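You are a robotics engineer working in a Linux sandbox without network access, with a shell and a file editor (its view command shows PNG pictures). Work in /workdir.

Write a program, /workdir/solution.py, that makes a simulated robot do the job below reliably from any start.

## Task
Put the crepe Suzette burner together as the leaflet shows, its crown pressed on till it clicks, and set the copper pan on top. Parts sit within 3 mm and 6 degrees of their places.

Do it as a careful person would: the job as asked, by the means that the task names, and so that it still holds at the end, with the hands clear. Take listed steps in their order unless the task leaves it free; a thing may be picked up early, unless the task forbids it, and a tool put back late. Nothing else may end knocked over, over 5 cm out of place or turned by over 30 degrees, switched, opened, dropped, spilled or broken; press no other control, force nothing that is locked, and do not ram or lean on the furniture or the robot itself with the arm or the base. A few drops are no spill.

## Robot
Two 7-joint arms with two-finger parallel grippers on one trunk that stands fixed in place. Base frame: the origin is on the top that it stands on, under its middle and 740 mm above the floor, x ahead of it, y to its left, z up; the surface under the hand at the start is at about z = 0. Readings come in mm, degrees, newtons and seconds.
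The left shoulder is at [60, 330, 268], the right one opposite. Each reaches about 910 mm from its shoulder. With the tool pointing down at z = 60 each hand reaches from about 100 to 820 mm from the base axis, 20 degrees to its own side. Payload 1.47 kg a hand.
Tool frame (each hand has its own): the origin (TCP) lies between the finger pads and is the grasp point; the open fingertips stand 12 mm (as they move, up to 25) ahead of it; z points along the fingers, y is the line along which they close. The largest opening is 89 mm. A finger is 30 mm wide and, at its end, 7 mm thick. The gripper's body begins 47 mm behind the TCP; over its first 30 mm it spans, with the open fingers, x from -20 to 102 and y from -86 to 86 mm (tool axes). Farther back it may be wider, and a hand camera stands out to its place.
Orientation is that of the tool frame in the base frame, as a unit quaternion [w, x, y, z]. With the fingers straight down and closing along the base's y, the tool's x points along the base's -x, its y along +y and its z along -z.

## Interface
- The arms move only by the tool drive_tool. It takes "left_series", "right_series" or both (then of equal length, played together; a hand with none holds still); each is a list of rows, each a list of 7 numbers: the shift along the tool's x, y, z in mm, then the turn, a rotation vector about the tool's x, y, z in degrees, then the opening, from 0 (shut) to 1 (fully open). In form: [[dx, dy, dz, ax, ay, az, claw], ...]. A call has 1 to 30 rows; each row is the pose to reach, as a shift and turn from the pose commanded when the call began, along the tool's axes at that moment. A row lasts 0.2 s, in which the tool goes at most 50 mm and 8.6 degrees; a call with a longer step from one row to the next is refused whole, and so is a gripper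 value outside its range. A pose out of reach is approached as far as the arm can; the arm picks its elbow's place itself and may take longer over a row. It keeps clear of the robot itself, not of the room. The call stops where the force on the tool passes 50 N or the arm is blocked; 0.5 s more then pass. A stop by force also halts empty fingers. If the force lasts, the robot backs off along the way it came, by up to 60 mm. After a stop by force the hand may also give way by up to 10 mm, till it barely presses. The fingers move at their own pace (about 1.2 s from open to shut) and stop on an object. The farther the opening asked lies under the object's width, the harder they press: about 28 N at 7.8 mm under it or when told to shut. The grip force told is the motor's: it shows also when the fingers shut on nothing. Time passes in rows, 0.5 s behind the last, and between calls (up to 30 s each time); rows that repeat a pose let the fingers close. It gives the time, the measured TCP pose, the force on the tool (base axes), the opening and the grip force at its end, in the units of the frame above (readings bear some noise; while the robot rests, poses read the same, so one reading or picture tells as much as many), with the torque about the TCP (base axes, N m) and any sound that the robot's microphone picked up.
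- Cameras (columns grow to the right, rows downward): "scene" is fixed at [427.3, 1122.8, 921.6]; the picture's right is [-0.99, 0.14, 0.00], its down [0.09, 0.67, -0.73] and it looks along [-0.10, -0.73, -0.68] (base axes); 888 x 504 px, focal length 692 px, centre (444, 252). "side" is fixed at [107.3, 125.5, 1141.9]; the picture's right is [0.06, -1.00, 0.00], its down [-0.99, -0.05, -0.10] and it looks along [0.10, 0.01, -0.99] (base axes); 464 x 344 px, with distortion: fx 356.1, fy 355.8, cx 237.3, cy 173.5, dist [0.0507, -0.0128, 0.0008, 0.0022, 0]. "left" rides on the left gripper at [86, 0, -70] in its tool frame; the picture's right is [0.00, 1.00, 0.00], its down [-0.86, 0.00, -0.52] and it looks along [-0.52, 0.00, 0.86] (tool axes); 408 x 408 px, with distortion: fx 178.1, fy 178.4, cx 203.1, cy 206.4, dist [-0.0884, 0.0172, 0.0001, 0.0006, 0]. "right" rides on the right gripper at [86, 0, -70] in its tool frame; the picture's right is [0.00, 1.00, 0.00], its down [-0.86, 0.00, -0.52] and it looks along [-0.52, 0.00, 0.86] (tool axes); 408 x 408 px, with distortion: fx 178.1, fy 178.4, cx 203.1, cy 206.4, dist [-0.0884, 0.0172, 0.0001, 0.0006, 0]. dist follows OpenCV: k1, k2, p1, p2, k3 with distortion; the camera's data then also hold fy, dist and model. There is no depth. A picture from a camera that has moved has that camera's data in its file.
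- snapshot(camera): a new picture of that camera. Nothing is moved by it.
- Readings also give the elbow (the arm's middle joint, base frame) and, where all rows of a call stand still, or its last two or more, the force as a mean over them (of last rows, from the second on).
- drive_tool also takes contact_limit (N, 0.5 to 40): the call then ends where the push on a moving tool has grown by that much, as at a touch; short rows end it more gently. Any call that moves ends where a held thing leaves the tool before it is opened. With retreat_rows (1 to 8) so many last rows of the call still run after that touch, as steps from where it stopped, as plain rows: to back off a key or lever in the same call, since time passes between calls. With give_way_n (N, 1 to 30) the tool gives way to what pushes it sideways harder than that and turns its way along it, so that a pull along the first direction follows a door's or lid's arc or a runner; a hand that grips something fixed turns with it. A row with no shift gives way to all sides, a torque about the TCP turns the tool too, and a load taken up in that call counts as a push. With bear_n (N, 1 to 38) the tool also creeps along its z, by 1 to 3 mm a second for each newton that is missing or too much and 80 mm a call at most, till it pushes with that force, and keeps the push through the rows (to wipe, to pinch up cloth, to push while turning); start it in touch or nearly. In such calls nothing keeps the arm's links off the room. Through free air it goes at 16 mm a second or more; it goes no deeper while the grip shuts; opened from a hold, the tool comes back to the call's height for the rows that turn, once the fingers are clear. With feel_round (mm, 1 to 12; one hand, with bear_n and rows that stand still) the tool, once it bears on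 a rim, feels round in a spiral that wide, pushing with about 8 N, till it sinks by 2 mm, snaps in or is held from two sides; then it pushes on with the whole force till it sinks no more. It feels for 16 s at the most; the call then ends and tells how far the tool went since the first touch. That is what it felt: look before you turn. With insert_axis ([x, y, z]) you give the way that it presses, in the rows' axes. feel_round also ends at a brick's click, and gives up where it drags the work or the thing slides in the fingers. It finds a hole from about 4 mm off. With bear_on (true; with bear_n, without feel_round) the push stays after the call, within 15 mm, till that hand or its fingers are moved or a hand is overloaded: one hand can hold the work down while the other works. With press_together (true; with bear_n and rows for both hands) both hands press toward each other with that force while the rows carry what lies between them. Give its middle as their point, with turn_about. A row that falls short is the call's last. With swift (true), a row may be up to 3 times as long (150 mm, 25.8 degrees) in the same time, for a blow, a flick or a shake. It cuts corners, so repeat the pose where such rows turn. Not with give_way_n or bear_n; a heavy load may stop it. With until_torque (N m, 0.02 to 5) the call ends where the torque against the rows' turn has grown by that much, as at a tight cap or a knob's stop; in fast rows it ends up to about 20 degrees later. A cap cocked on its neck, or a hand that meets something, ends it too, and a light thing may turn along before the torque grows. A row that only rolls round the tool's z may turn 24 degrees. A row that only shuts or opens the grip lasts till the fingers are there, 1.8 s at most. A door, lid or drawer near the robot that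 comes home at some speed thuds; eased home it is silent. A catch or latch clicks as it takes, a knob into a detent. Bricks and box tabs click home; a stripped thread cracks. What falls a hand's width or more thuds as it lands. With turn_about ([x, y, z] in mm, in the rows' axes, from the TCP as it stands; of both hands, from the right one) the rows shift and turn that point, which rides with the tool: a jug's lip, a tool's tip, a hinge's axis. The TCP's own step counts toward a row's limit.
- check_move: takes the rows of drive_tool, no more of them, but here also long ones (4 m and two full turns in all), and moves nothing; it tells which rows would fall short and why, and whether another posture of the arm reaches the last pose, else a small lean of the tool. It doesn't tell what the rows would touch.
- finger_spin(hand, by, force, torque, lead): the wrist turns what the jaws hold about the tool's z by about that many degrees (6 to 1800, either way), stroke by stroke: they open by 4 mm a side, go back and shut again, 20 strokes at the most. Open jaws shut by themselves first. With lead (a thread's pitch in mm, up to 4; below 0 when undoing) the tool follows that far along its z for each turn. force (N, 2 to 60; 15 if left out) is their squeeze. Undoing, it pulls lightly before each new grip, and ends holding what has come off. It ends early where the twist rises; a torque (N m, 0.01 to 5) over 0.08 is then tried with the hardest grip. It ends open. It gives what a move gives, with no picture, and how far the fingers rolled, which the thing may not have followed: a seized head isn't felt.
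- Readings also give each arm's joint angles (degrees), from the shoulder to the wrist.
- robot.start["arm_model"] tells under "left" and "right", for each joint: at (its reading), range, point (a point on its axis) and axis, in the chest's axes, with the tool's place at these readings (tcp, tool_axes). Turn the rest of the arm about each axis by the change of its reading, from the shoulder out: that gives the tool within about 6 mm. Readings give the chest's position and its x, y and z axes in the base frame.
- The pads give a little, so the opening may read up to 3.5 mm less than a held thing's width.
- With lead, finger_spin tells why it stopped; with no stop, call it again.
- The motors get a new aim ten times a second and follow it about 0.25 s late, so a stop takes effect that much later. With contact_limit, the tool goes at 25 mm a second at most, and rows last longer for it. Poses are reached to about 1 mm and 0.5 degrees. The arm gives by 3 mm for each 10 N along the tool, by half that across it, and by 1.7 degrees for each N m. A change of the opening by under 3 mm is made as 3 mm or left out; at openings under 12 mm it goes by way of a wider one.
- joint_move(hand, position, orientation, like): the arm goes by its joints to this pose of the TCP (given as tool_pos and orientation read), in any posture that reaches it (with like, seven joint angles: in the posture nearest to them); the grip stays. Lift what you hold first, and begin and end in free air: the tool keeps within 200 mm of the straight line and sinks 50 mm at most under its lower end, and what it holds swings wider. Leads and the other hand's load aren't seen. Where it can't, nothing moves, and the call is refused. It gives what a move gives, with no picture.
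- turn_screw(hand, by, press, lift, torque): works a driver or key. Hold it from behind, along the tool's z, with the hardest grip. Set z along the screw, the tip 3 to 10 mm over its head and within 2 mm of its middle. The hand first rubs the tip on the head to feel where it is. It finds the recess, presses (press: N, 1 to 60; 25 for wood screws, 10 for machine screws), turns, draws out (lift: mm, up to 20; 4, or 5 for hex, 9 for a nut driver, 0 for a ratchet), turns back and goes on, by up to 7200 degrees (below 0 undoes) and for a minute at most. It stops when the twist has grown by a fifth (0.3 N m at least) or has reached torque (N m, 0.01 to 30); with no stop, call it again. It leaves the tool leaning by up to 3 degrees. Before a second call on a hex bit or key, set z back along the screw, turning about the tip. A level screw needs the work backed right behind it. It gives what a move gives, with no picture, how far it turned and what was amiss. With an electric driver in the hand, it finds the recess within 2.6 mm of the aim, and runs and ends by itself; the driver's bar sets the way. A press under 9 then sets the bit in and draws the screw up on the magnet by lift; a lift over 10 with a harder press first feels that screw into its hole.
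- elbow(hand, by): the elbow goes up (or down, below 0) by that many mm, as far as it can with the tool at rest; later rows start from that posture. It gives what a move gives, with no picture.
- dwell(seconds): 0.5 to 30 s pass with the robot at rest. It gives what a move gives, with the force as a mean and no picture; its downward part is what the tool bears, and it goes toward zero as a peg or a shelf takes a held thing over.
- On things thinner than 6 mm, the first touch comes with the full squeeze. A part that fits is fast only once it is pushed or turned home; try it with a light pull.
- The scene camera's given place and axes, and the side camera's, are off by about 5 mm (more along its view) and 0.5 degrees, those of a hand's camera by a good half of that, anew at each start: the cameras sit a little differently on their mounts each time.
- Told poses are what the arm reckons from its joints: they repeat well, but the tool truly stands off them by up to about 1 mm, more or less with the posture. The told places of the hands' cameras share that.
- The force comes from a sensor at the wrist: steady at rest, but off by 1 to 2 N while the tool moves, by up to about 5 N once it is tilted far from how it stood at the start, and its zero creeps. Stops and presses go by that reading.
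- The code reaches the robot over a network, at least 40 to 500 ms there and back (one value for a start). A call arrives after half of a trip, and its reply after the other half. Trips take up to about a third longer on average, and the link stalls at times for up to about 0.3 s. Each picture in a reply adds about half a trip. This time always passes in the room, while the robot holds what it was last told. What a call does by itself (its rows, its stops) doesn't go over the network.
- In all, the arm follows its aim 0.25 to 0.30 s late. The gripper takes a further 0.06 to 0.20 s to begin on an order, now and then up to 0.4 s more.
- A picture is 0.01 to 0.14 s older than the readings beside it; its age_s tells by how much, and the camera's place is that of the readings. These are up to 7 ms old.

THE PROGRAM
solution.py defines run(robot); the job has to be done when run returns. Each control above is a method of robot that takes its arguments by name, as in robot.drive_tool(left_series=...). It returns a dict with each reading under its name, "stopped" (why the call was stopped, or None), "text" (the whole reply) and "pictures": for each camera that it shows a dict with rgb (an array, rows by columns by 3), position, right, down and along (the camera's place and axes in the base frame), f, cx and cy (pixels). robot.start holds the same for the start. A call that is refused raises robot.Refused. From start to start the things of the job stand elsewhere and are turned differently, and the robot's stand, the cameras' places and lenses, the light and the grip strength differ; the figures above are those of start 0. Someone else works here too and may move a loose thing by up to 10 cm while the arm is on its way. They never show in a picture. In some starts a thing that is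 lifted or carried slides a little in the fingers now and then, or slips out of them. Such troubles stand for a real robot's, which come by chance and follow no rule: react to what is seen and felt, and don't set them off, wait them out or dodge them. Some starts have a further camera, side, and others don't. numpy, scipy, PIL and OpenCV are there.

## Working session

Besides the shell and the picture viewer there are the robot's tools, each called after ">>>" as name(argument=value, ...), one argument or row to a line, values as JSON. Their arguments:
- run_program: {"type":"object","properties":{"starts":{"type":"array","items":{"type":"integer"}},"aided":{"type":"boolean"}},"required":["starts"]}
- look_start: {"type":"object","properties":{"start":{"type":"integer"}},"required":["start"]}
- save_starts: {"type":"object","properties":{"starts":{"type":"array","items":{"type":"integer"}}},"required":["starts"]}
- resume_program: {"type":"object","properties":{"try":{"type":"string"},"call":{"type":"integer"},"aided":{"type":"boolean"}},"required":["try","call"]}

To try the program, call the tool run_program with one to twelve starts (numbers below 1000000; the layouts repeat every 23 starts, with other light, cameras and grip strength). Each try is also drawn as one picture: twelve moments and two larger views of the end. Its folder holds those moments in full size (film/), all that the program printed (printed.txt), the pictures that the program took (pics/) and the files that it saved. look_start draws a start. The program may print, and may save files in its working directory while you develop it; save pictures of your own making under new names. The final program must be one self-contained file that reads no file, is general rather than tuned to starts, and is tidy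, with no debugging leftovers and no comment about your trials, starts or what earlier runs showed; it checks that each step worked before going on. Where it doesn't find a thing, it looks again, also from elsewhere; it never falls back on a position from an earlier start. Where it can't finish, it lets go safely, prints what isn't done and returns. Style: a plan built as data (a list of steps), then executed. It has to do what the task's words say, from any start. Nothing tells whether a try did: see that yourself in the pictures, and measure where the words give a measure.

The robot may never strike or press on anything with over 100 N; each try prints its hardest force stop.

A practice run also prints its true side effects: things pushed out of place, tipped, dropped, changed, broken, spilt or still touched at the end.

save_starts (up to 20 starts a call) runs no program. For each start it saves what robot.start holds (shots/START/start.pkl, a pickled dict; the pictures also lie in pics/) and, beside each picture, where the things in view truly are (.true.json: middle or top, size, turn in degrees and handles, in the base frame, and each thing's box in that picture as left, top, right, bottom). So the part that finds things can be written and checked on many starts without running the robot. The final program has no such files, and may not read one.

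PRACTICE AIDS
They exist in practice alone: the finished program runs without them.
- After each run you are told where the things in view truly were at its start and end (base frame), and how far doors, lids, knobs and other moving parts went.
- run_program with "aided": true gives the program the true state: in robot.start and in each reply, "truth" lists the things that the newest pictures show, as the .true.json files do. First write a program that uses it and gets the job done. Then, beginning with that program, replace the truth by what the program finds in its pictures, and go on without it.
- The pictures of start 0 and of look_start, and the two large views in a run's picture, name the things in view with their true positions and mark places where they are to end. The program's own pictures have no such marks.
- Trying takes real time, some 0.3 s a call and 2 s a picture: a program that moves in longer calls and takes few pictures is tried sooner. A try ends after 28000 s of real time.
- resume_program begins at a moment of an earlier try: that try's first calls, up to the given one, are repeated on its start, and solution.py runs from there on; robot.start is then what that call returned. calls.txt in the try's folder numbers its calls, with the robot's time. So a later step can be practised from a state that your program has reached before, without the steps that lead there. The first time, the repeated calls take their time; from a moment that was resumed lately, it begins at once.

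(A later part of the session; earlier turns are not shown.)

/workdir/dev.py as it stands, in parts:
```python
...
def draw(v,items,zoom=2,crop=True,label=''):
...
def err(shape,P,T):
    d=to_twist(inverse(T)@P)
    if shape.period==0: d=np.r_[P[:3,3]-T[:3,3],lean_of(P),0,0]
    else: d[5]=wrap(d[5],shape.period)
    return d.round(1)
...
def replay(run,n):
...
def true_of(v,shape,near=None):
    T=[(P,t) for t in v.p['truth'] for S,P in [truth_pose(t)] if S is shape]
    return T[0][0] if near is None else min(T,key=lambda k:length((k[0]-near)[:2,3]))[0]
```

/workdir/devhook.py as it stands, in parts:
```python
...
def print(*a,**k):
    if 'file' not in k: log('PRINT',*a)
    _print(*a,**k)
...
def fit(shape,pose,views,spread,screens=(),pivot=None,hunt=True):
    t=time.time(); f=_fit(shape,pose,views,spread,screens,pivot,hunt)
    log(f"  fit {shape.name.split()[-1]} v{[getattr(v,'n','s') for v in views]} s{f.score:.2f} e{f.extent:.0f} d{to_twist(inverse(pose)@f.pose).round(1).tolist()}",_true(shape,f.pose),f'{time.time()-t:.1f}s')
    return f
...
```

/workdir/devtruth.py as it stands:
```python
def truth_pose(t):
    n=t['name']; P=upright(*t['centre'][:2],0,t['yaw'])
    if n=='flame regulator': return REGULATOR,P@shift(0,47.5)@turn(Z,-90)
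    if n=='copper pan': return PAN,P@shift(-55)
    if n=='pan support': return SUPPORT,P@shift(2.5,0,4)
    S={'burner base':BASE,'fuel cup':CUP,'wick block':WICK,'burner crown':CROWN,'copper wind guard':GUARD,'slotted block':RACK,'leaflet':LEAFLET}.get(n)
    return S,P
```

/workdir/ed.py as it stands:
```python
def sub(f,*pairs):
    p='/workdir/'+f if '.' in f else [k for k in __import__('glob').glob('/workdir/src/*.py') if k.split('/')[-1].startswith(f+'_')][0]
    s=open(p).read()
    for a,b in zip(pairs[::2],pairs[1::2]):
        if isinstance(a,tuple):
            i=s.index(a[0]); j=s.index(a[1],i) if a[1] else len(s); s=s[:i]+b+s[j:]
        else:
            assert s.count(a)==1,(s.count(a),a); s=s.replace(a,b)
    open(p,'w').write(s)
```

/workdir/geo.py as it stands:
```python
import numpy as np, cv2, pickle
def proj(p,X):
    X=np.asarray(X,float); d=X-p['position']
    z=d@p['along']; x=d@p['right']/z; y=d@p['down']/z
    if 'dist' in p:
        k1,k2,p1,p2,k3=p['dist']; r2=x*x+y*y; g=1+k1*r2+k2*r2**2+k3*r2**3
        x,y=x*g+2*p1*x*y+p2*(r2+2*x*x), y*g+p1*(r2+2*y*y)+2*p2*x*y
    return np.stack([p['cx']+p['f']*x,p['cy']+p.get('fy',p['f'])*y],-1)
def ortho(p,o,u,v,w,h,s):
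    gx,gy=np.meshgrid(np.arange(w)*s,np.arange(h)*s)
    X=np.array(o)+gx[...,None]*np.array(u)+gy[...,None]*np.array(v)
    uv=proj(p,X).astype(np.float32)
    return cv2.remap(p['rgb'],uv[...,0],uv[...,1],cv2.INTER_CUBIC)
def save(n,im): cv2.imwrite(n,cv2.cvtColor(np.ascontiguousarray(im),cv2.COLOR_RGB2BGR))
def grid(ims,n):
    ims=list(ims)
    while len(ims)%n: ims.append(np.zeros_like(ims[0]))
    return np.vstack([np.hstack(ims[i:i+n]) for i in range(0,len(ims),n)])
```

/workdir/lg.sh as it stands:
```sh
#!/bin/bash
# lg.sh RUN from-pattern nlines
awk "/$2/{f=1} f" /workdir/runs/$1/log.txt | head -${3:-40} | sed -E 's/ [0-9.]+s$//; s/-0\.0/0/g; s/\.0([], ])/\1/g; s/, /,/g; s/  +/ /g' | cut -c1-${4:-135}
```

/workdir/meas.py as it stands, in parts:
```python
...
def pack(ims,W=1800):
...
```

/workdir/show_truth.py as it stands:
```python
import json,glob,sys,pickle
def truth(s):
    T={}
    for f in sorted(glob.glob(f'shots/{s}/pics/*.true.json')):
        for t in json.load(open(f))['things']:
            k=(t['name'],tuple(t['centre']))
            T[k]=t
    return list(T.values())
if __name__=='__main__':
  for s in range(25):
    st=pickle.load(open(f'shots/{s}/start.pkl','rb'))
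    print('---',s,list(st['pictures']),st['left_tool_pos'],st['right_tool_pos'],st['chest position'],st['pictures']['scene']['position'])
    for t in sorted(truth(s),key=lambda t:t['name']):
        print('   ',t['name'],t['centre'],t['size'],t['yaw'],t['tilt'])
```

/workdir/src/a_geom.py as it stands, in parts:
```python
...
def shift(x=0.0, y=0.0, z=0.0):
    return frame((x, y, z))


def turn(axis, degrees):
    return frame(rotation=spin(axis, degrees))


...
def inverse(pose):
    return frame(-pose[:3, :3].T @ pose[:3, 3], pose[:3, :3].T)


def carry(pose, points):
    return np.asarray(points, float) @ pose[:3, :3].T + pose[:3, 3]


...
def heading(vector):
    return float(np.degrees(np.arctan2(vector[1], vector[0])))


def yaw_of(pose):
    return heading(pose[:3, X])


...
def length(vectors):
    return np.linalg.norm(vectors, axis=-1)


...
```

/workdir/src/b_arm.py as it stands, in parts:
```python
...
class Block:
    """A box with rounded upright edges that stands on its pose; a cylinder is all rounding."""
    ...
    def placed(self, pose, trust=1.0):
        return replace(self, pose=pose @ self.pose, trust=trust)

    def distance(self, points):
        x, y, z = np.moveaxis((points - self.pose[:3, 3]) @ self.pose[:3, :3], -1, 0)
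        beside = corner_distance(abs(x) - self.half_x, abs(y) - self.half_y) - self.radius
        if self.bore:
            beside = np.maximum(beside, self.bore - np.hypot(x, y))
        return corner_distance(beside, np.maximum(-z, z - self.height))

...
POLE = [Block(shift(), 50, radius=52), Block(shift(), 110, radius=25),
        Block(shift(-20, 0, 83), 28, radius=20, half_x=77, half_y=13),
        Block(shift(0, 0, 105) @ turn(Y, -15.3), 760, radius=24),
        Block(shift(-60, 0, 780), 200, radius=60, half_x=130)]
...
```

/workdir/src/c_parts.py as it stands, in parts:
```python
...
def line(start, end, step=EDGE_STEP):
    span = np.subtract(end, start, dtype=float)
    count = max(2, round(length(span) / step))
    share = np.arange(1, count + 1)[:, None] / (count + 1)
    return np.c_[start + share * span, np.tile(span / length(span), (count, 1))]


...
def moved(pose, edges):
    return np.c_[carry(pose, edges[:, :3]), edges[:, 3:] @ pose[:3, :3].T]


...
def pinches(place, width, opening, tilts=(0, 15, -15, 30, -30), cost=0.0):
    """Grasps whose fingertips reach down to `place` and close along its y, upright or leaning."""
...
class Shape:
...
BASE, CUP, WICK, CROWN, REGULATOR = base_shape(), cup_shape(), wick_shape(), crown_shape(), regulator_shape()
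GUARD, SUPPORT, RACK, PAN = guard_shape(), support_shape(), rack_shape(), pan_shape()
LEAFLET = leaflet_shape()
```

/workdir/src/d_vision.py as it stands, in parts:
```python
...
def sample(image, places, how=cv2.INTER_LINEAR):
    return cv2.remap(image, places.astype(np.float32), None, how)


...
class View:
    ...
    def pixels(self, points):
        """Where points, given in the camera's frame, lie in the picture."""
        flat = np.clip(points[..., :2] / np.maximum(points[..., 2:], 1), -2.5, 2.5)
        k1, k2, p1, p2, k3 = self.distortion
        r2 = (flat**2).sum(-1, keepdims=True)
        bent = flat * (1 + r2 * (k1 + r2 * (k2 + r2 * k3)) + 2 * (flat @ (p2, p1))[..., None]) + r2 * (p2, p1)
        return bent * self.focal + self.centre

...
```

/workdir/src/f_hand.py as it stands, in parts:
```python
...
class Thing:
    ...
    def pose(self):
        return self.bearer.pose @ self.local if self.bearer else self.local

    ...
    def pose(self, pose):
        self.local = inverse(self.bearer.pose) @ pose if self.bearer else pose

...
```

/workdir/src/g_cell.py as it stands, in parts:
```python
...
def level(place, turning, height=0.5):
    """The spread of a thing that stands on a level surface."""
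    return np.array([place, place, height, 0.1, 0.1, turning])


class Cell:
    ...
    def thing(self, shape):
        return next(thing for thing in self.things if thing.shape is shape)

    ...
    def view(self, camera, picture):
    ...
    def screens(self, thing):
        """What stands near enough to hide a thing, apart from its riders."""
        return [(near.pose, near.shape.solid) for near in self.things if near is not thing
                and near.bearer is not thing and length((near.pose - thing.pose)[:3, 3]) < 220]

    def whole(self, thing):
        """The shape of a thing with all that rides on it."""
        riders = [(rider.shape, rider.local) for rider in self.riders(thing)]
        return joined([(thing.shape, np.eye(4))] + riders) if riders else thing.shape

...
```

View /workdir/runs/016_start14/film.png

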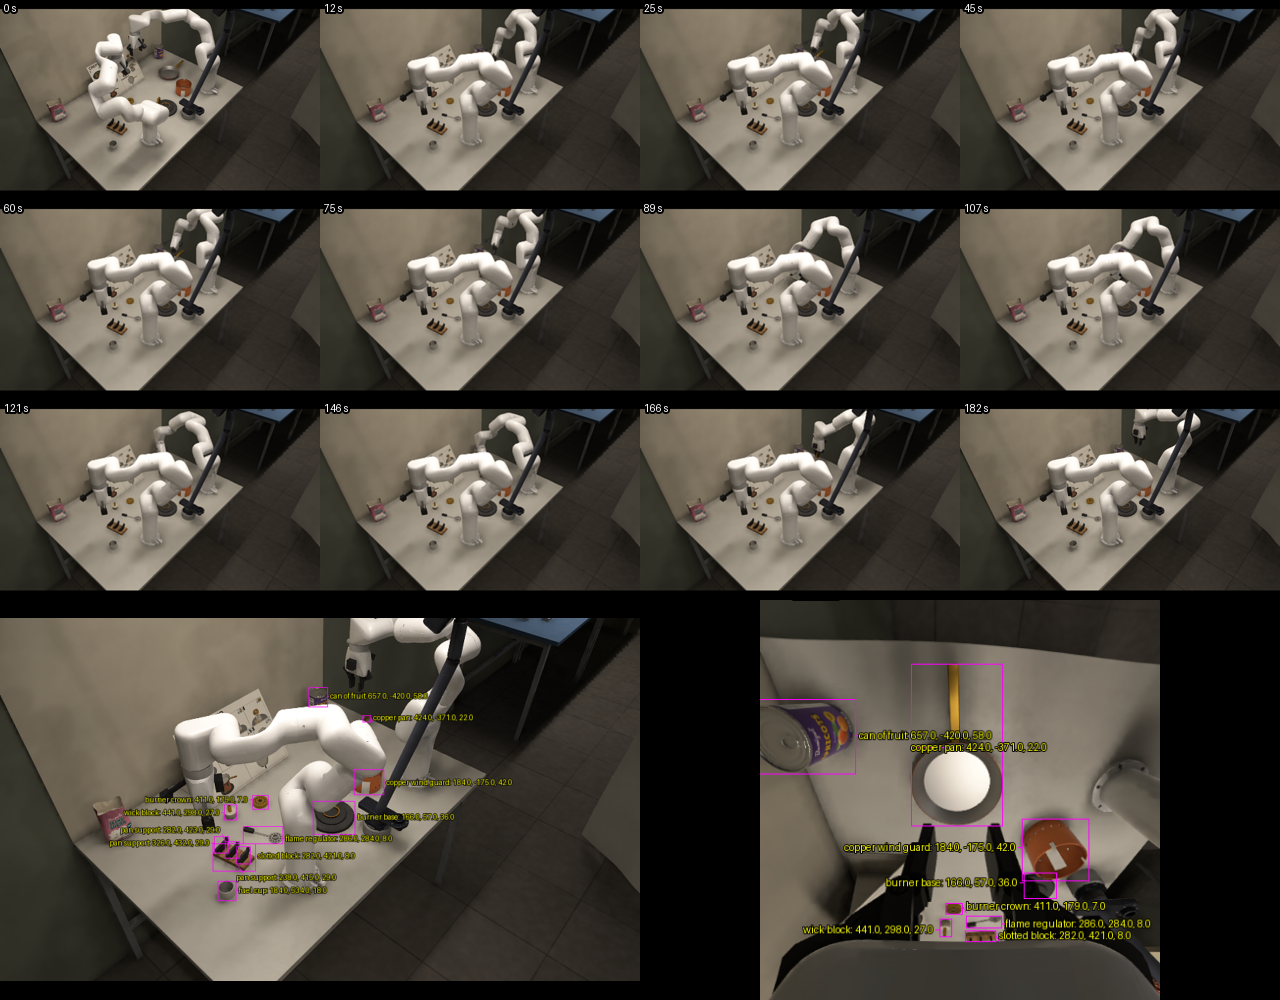

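```bash
cd /workdir && ls runs | tail -8; for r in runs/014_*; do echo $r; ./lg.sh $(basename $r) '===== set the pan' 32 150; done
```

```text
012_start0
012_start14
013_start0
014_start0
014_start14
014_start3
015_start14
016_start14
runs/014_start0
367 ===== set the pan on top right cost 4.29 grasp 38 tilt 39.8
372 joint l [283.2,291.2,284.5] F [0,0,0] gap 20 q [-3,-53,8,148,7,84,46] dq 0.5 
373 joint l [202.9,533.7,342.5] F [0,0,0] gap 20 q [-53,-45,-1,135,-1,90,1] dq 1.6 
377 joint r [426.6,-262.8,316.4] F [1,0,0] gap 88.8 q [1,-26,7,129,6,71,-18] dq 0.52 
378 joint r [201.1,135.1,265.7] F [0,0,0] gap 88.8 q [52,-8,17,123,13,52,-37] dq 1.76 
378 fit base v[97] s0.65 e1197 d[0.8,-2,-3.3,-0.1,0.1,0.1] err[0.6 -1.1 z-3.4/0 y0 t1.3/0]
382 joint r [181.8,70,277.1] F [0,0,0] gap 88.8 q [57,-16,15,127,4,64,-81] dq 0.39 
385 joint r [228.7,200.7,185.2] F [0,0,0] gap 88.8 q [58,19,17,100,-6,62,-123] dq 4.56 
385 fit base v[98] s0.61 e1721 d[1.9,0.2,-3,-0.1,0.4,0.2] err[1.4 1.3 z-3.0/0 y0.1 t1.3/0]
390 joint r [351.7,86.7,275] F [0,0,0] gap 88.8 q [64,12,-14,94,10,82,-22] dq 6.53 
390 REFUSED joint_move right [73,15,1,107,17,59,85] it found no way there; nothing moved
392 joint r [262.1,157.3,227.4] F [0,0,0] gap 88.8 q [68,13,-6,100,13,70,32] dq 0.88 
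392 REFUSED joint_move right [73,15,1,107,17,59,85] it found no way there; nothing moved
394 joint r [210.8,183.1,206] F [0,0,0] gap 88.8 q [73,14,-5,103,16,64,58] dq 2.22 
394 REFUSED joint_move right [73,15,1,107,17,59,85] it found no way there; nothing moved
395 joint r [184.8,192.6,194.8] F [0,0,0] gap 88.8 q [72,14,0,105,16,61,71] dq 1.53 
395 REFUSED joint_move right [73,15,1,107,17,59,85] it found no way there; nothing moved
395 PRINT set the pan on top: the right arm cannot go on: it found no way there; nothing moved
395 ===== set the pan on top right cost 4.29 grasp 38 tilt 39.8
397 joint r [146.1,99.2,263.8] F [0,0,0] gap 88.8 q [71,-8,0,121,16,68,72] dq 0.9 
399 joint r [183.9,136.4,265.3] F [0,0,0] gap 88.8 q [72,1,3,109,0,69,-5] dq 3.3 
399 fit base v[99] s0.73 e1372 d[0.5,-2.9,-3.1,-0.1,0.1,0.2] err[0.4 -2 z-3.2/0 y0.1 t1.3/0]
403 joint r [350.2,44.2,319] F [0,0,0] gap 88.8 q [71,5,-22,95,5,87,-70] dq 6.1 
405 joint r [228.1,200.7,185.1] F [0,0,0] gap 88.8 q [76,19,-4,100,1,61,-129] dq 3.5 
405 fit base v[100] s0.59 e1719 d[1.7,0.2,-3.1,-0.1,0.4,0.2] err[1.2 1.2 z-3.2/0 y0.1 t1.3/0]
408 joint r [205.4,125.2,171.6] F [0,0,0] gap 88.8 q [74,4,-5,123,10,52,-106] dq 6.11 
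410 joint r [222.2,164.7,185.2] F [0,0,0] gap 88.8 q [62,9,5,115,17,53,-83] dq 1.62 
410 fit base v[101] s0.65 e1516 d[1.2,-1.2,-3.4,0,0.3,0.1] err[0.9 -0.3 z-3.5/0 y0 t1.3/0]
413 joint r [342.9,37,312.7] F [0,0,0] gap 88.8 q [51,0,-5,102,14,82,-59] dq 21.8 
414 joint r [202.3,135.9,264.7] F [0,1,0] gap 88.8 q [64,2,9,108,0,70,-26] dq 9.2 
414 fit base v[102] s0.73 e1354 d[1.1,-2.9,-2.9,-0.1,0.1,0.1] err[1 -1.9 z-3.0/0 y0 t1.3/0]
417 joint r [322.4,61.1,317.1] F [1,0,-1] gap 88.8 q [67,4,-18,98,14,86,25] dq 6.48 
runs/014_start14
411 ===== set the pan on top left cost 1.6 grasp 23 tilt 39.8
414 drive l [208.6,-7,220.9] F [0,0,0] gap 15.9 
417 joint l [307.1,-70.1,230.2] F [0,0,0] gap 15.9 q [42,-17,19,145,-19,23,-37] dq 0.67 
420 joint l [387.6,-183.6,142.4] F [0,0,0] gap 15.9 q [12,25,42,127,-14,-2,76] dq 4.3 
420 fit pan v[104] s0.55 e404 d[-0.3,0.1,-0.8,0.1,0.1,-0.2] err[-0.3 0.9 z0.3/0 y-0.5 t0.1/0]
425 drive l [383,-164.9,57] F [0,0,0] gap 15.9 
425 fit pan v[105] s0.66 e347 d[0.7,-1,-0.6,0,0,-0.2] err[-1.3 0.1 z-0.3/0 y-0.7 t0.1/0]
425 fit pan v[104,105] s0.58 e751 d[-0.3,0.5,-0.1,0,0,-0.1] err[-0.8 0.4 z-0.4/0 y-0.7 t0.2/0]
428 drive l [388.7,-183.9,31.9] F [0,1,0] gap 15.9 
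429 drive l [388.7,-185.1,33] F [0,-2,3] gap 4.4 
429 fit pan v[106] s0.52 e342 d[0.6,0.3,-1.7,-0.5,-0.2,0.1] err[-1.4 -2.2 z-1.1/0 y-0.7 t0.6/0]
432 drive l [389.4,-183.6,141.3] F [0,0,-4] gap 7.2 
432 fit pan v[107] s0.64 e300 d[-7.4,0,-20.2,-2.4,12.6,1.7] err[-3.2 1.9 z87.1/39 y-0.3 t12.9/13]
437 joint l [472.3,-185,333.2] F [0,0,-4] gap 8.4 q [12,16,43,99,-11,36,73] dq 0.5 
440 joint l [294.3,-49.5,410.4] F [-1,1,-4] gap 4.8 q [37,6,27,79,-8,106,-8] dq 1.37 
442 joint l [195.3,-35.5,193.9] F [0,0,-3] gap 8.4 q [60,32,13,85,-5,116,-88] dq 1.94 
442 fit pan v[108] s0.63 e250 d[-12.5,3.1,-29.2,-1.7,19.3,3.9] err[0.1 -4.9 z132.4/63 y-0.1 t19.4/20]
442 fit base v[108] s0.33 e704 d[-0.9,0.3,0.5,0,0.1,0.6] err[-2.1 0 z-0.3/0 y-0.3 t1.8/0]
446 drive l [195.6,-40.3,157.1] F [0,0,-2] gap 8.8 
446 fit pan v[109] s0.28 e233 d[-3.1,3.4,-8.2,0,5.2,3] err[-2.8 -2.6 z118.7/92 y3.7 t5.0/7]
446 PRINT set the pan on top: it does not show how the copper pan lies in the fingers
448 joint r [275,-453.9,342.3] F [0,0,0] gap 88.8 q [-29,-45,0,135,-1,90,1] dq 0.9 
449 joint l [195,-41.1,192.7] F [-1,0,-2] gap 6.4 q [68,51,8,64,-8,138,-89] dq 1.82 
449 fit pan v[110] s0.65 e198 d[-8.2,-4.8,-28.4,-3.7,18.7,1.5] err[2.9 -3.2 z133.4/59 y1.8 t19.1/20]
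449 fit base v[110] s0.25 e794 d[-0.5,0.6,0.5,0,0,-0.6] err[-2.6 -0.5 z0.3/0 y-0.9 t3.2/0]
449 PRINT set the pan on top: the burner base is not where it was
459 joint l [363.4,31.9,316.7] F [7,6,-7] gap 0 q [32,29,7,68,13,127,-69] dq 43.87 STOP stopped (left hand): the held thing left the tool; the comma 
459 PRINT set the pan on top: the copper pan is not where it was
463 joint l [307.5,62.7,393.4] F [0,0,0] gap 0 q [38,5,6,83,5,121,-40] dq 1.87 
464 joint l [276.4,97.3,299.7] F [0,-1,0] gap 0 q [48,-19,1,122,-2,91,-11] dq 0.19 
466 joint l [342.3,350.5,326.7] F [0,0,0] gap 0 q [-3,-32,0,129,-1,91,-5] dq 0.25 
468 joint l [202.1,533.6,342.9] F [0,0,0] gap 0 q [-54,-45,-1,135,0,90,1] dq 1.3 
runs/014_start3
```

```bash
cd /workdir && python - <<'E'
from dev import *
ims=[]
for n in (106,108,109,110):
    c,v=replay('014_start14',n); b=c.thing(BASE); T=true_of(v,BASE); b.pose=T
    ims.append(draw(v,[(c.whole(b),b.pose,c.screens(b))] if n>106 else [],2,crop=False,label=str(n)))
save('v/a.png',pack(ims,1700))
E
```

```text
(no output)
```

View /workdir/v/a.png

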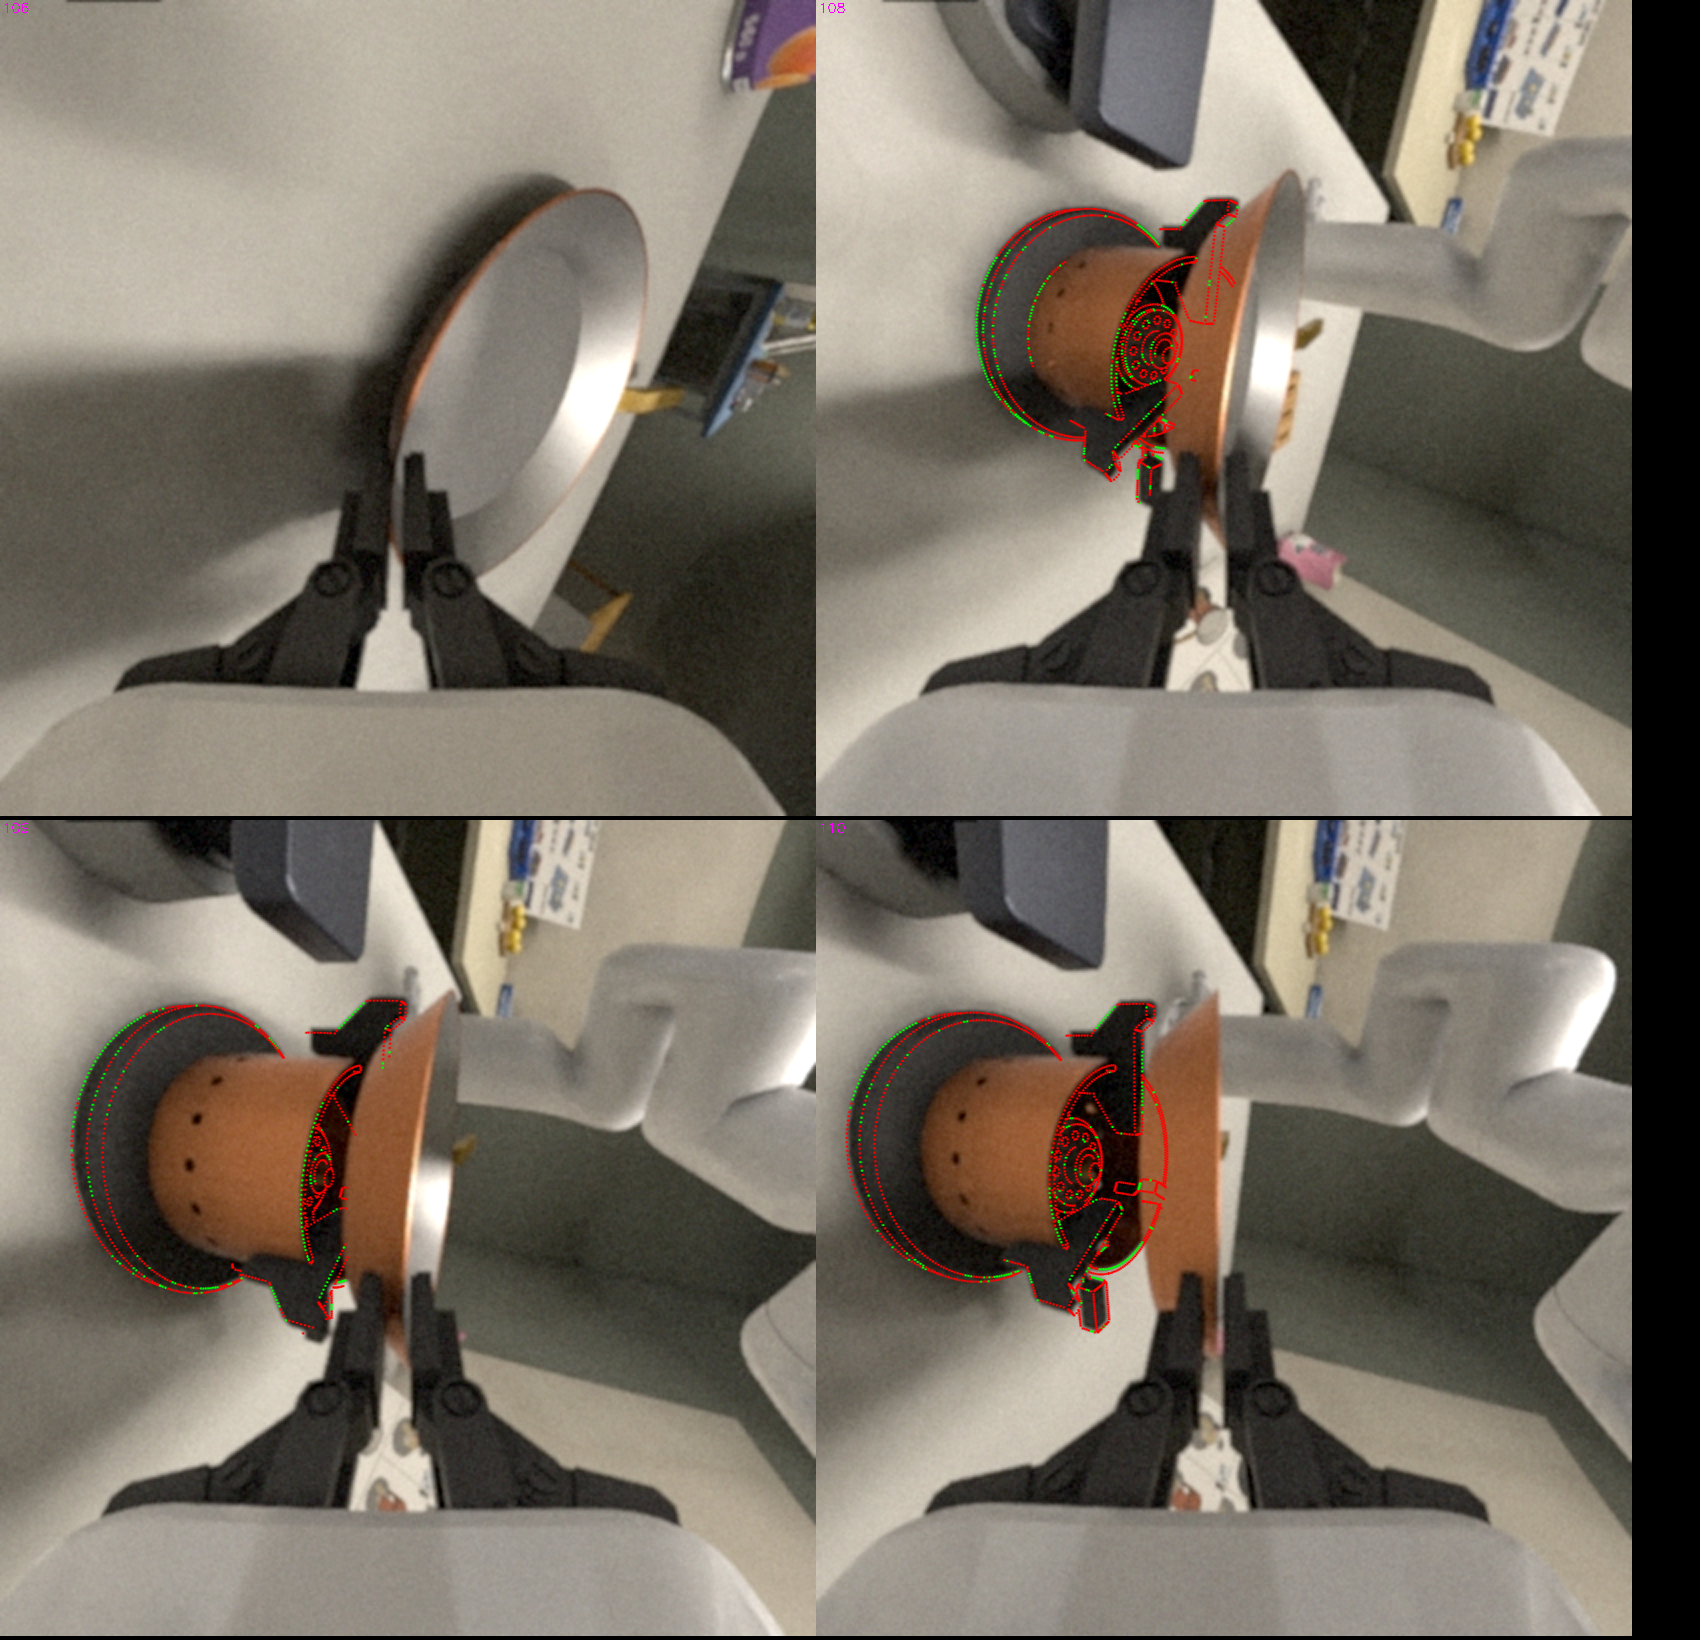

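```bash
cd /workdir && cat feas.py | head -40; python - <<'E'
from dev import *
for s in range(23):
    T={}
    for t in truth(s):
        S,P=truth_pose(t)
        if S: T[S.name]=P
    B=T['burner base']; room=POLE+ARMS['left'].column+ARMS['right'].column+([b.placed(T['leaflet']) for b in LEAFLET.bulk[:2]] if 'leaflet' in T else [])
    def cl(y): 
        p=carry(B@turn(Z,y)@shift(z=112),PAN.edges[:,:3]); return min(b.distance(p).min() for b in room)
    if cl(0)<60: print(s,B[:2,3],round(yaw_of(B)),[(y,round(cl(y))) for y in (-30,-20,-10,-5,0,5,10,20,30)])
E
```

```text
import pickle,time,sys
exec(''.join(open(f).read() for f in 'src/a_geom.py src/b_arm.py src/c_parts.py src/e_reach.py devtruth.py'.split()))
from show_truth import truth
seats=[(CUP,shift(z=24),80),(WICK,shift(z=28),70),(CROWN,shift(z=50),60),(REGULATOR,upright(0,0,65,-90),50),(GUARD,shift(z=16),95)]+[(SUPPORT,turn(Z,a)@shift(58.5,0,70),60) for a in NOTCHES]+[(PAN,shift(z=112),50)]
for s in range(int(sys.argv[1]),23,2):
    st=pickle.load(open(f'shots/{s}/start.pkl','rb')); arms=[Arm(h,st) for h in('left','right')]
    T=[list(truth_pose(t)) for t in truth(s)]; T=[t for t in T if t[0]]
    base=[t for t in T if t[0] is BASE][0][1]; o=[];t0=time.time(); done=[]
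    for shape,seat,rise in seats:
        me=[t for t in T if t[0] is shape and not any(t is d for d in done)]
        if not me: o.append('?'); continue
        me=me[0]; res=[]
        for a,b in (arms,arms[::-1]):
            room=POLE+b.column+[k.placed(t[1],4 if t[0] is BASE or any(t is d for d in done) else 1) for t in T if t is not me for k in t[0].bulk]
            best=(np.inf,None); anyp=anyq=False
            for g in sorted(shape.grasps,key=lambda g:g.cost):
                lim=min(best[0],40)-g.cost
                if lim<=0: break
                B=gripper_balls(g.opening)
                p=best_stance(a,[P@g.tool for P in turns_of(shape,me[1])],110,B,room,lim)
                q=best_stance(a,[P@g.tool for P in turns_of(shape,base@seat)],rise,gripper_balls(g.width+12),[k for k in room],lim)
                anyp|=bool(p); anyq|=bool(q)
                if p and q and p.cost+q.cost+g.cost<best[0]: best=(p.cost+q.cost+g.cost,g)
            res.append(f"{best[0]:.0f}"+('t' if lean_of(best[1].tool)<179 else '') if best[1] else 'p' if anyp and not anyq else 'q' if anyq and not anyp else 'x' if anyp else '-')
        o.append(shape.name.split()[-1][:3]+' '+'/'.join(res)); me[1]=base@seat; done.append(me)
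    print(s,'  '.join(o),f'{time.time()-t0:.0f}s',flush=True)
0 [194. 187.] 8 [(-30, 54), (-20, 54), (-10, 54), (-5, 54), (0, 54), (5, 54), (10, 54), (20, 54), (30, 54)]
1 [   5. -162.] -77 [(-30, 35), (-20, 16), (-10, -13), (-5, -28), (0, -43), (5, -45), (10, -45), (20, -14), (30, 15)]
2 [425. 213.] -13 [(-30, 41), (-20, 23), (-10, 10), (-5, 5), (0, 2), (5, 0), (10, -1), (20, 0), (30, 6)]
3 [254. 267.] -163 [(-30, -41), (-20, -7), (-10, 27), (-5, 43), (0, 58), (5, 62), (10, 62), (20, 62), (30, 62)]
4 [ 237. -324.] -96 [(-30, 35), (-20, 35), (-10, 35), (-5, 35), (0, 35), (5, 35), (10, 35), (20, 35), (30, 35)]
7 [379. 211.] -24 [(-30, 122), (-20, 94), (-10, 72), (-5, 64), (0, 57), (5, 51), (10, 46), (20, 41), (30, 40)]
9 [ 403. -289.] 8 [(-30, 50), (-20, 17), (-10, -3), (-5, -3), (0, -2), (5, 1), (10, 5), (20, 16), (30, 33)]
13 [ 263. -211.] -176 [(-30, 93), (-20, 93), (-10, 80), (-5, 63), (0, 46), (5, 29), (10, 12), (20, -13), (30, -17)]
14 [166.  57.] 95 [(-30, 29), (-20, 29), (-10, 29), (-5, 29), (0, 29), (5, 29), (10, 29), (20, 29), (30, 29)]
17 [375. 144.] -11 [(-30, 96), (-20, 78), (-10, 66), (-5, 61), (0, 58), (5, 56), (10, 56), (20, 57), (30, 64)]
19 [177. 119.] -168 [(-30, 58), (-20, 58), (-10, 58), (-5, 58), (0, 46), (5, 29), (10, 14), (20, -2), (30, 11)]
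20 [299. 108.] -167 [(-30, 112), (-20, 106), (-10, 78), (-5, 66), (0, 58), (5, 54), (10, 53), (20, 62), (30, 80)]
21 [235.  56.] 172 [(-30, 78), (-20, 78), (-10, 75), (-5, 63), (0, 52), (5, 41), (10, 35), (20, 27), (30, 32)]
```

>>> look_start(
  start=1,
)

```text
time: 0.0
left_tool_pos: [385.8, -66.9, 313.0]
left_orientation: [0.0, 0.001, 1.0, 0.001]
left_force: [0.0, 0.0, 0.0]
left_torque: [0.0, 0.0, 0.0]
left_finger_gap: 88.8
left_grip_force: 0.1
left_joint angles: [48.3, 6.7, 2.5, 94.9, -0.3, 78.5, -129.2]
left_elbow: [116.0, 263.9, 553.0]
right_tool_pos: [437.4, -468.4, 268.0]
right_orientation: [0.0, 0.001, 1.0, 0.0]
right_force: [0.0, 0.0, 0.0]
right_torque: [0.0, 0.0, 0.0]
right_finger_gap: 88.8
right_grip_force: 0.1
right_joint angles: [-75.6, -22.7, 48.2, 124.6, 17.7, 71.8, 144.7]
right_elbow: [78.0, -242.0, 551.9]
chest position: [-0.0, 0.1, 268.1]
chest axes: [[1.0, -0.0004, 0.0], [0.0004, 1.0, 0.0], [0.0, 0.0, 1.0]]
pictures: runs/017_start1/pics/000_scene.png, runs/017_start1/pics/000_right.png, runs/017_start1/pics/000_left.png, runs/017_start1/pics/000_side.png
```

View /workdir/runs/017_start1/pics/000_side.png

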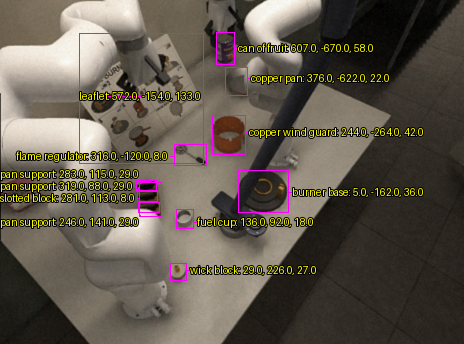

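View /workdir/runs/017_start1/pics/000_left.png

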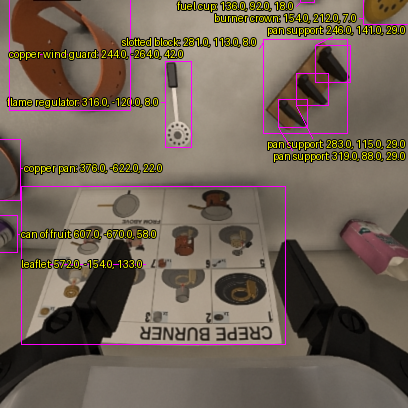

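```bash
cd /workdir; cp -r src src_014 && python - <<'E'
from ed import sub
sub('c','''    drums: list = ()     # upright cylinders (radius, bottom, top), whose outline depends on the view''',
'''    drums: list = ()     # upright cylinders as blocks, whose outline depends on the view''',
('        for radius, bottom, top in self.drums:','        return np.vstack(edges)'),
'''        for drum in self.drums:
            towards = carry(inverse(drum.pose), eye)[:2]
            if length(towards) > drum.radius:
                aside = np.degrees(np.arccos(drum.radius / length(towards)))
                side = line((drum.radius + 0.01, 0, 0), (drum.radius + 0.01, 0, drum.height))
                edges += [moved(drum.pose @ turn(Z, heading(towards) + way * aside), side) for way in (-1, 1)]
''',
'''    return replace(members[0][0], solid=solid, edges=np.vstack([moved(pose, shape.edges) for shape, pose in members]))''',
'''    return replace(members[0][0], solid=solid,
                   edges=np.vstack([moved(pose, shape.edges) for shape, pose in members]),
                   drums=[drum.placed(pose) for shape, pose in members for drum in shape.drums])''',
'drums=[(25, 2, 35)]','drums=[Block(shift(z=2), 33, 25)]',
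'drums=[(21, 3, 25), (7, 27, 51)], period=0, ','drums=[Block(shift(z=3), 22, 21), Block(shift(z=27), 24, 7)],\n        period=0, ',
'drums=[(29, 1, 13)]','drums=[Block(shift(z=1), 12, 29)]',
'drums=[(60, 2, 83)]','drums=[Block(shift(z=2), 81, 60)]',
('    on_wall = shift(78.6','    return Shape(\n        "copper pan"'),
'''    on_wall = shift(76, 0, 9.8) @ turn(Y, 39.8)
    grasps = [replace(grasp, inset=34) for angle in range(20, 341, 16) for way in (90, -90) for grasp in
              pinches(turn(Z, angle) @ on_wall @ turn(Z, way), 3, 12, [0], 3 - 3 * np.cos(np.radians(angle)))]
''')
sub('d','''    @cached_property
    def tints(self):''','''    @cached_property
    def lit(self):
        """How far each pixel's surroundings are bright enough for edges to show."""
        grey = cv2.blur(self.rgb.mean(2), (3, 3))
        brightest = cv2.dilate(grey, np.ones((5, 5))) / np.percentile(grey[self.open > 0], 85)
        return np.clip((brightest - 0.12) / 0.16, 0.1, 1).astype(np.float32)

    @cached_property
    def tints(self):''',
'''            rows.append((slopes, offsets, distinct, np.minimum(length(steps[0]) / 2, 1)))''',
'''            extent = np.minimum(length(steps[0]) / 2, 1) * sample(view.lit, pixels[:1])[0]
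            rows.append((slopes, offsets, distinct, extent))''')
E
cat > t7.py <<'E'
from dev import *
for run,ns in (('014_start14',(108,109,110,100,96)),('014_start0',(97,98,101,90))):
  for n in ns:
    c,v=replay(run,n); b=c.thing(BASE); T=true_of(v,BASE); b.pose=T
    if n>107:
        p=c.thing(PAN); p.pose=fit(PAN,p.pose,[v],[3,1,3,9,4,2],[],c.hands[0].pose@shift(z=15)).pose
    W=c.whole(b); S=c.screens(b); o=[]
    for d in ((0,0),(15,0),(0,40),(-50,30)):
        f=fit(W,shift(*d)@T,[v],level(3,2),S); o.append(f'{f.score:.2f}/{f.extent:.0f} {err(BASE,f.pose,T) if d==(0,0) else ""}')
    print(run,n,*o)
E
python t7.py
```

```text
014_start14 108 0.48/543 [-0.1  1.3  0.  -0.  -0.  -0.9] 0.48/547  0.19/301  0.11/414 
014_start14 109 0.46/463 [ 1.   1.  -0.5  0.1 -0.  -1.2] 0.26/545  0.19/291  0.10/447 
014_start14 110 0.42/585 [ 1.2  1.4 -0.5 -0.1 -0.1 -1.5] 0.41/580  0.12/337  0.14/473 
014_start14 100 0.50/676 [ 0.4  1.7 -0.2  0.1 -0.1 -0.6] 0.16/553  0.08/212  0.08/168 
014_start14 96 0.56/195 [-2.   3.1 -0.5 -0.1 -0.  -0.7] 0.37/192  0.36/171  0.22/238 
014_start0 97 0.54/1174 [ 0.6 -1.6 -0.6 -0.   0.  -0.1] 0.55/1179  0.09/1165  0.07/1220 
014_start0 98 0.51/1495 [ 1.9  0.9 -1.7  0.   0.   0. ] 0.48/1500  0.08/1377  0.06/1501 
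014_start0 101 0.50/1420 [ 1.1 -0.9 -1.1  0.   0.  -0.2] 0.46/1419  0.09/1352  0.07/1451 
014_start0 90 0.00/0 [0. 0. 0. 0. 0. 0.] 0.00/0  0.00/0  0.00/0 
```

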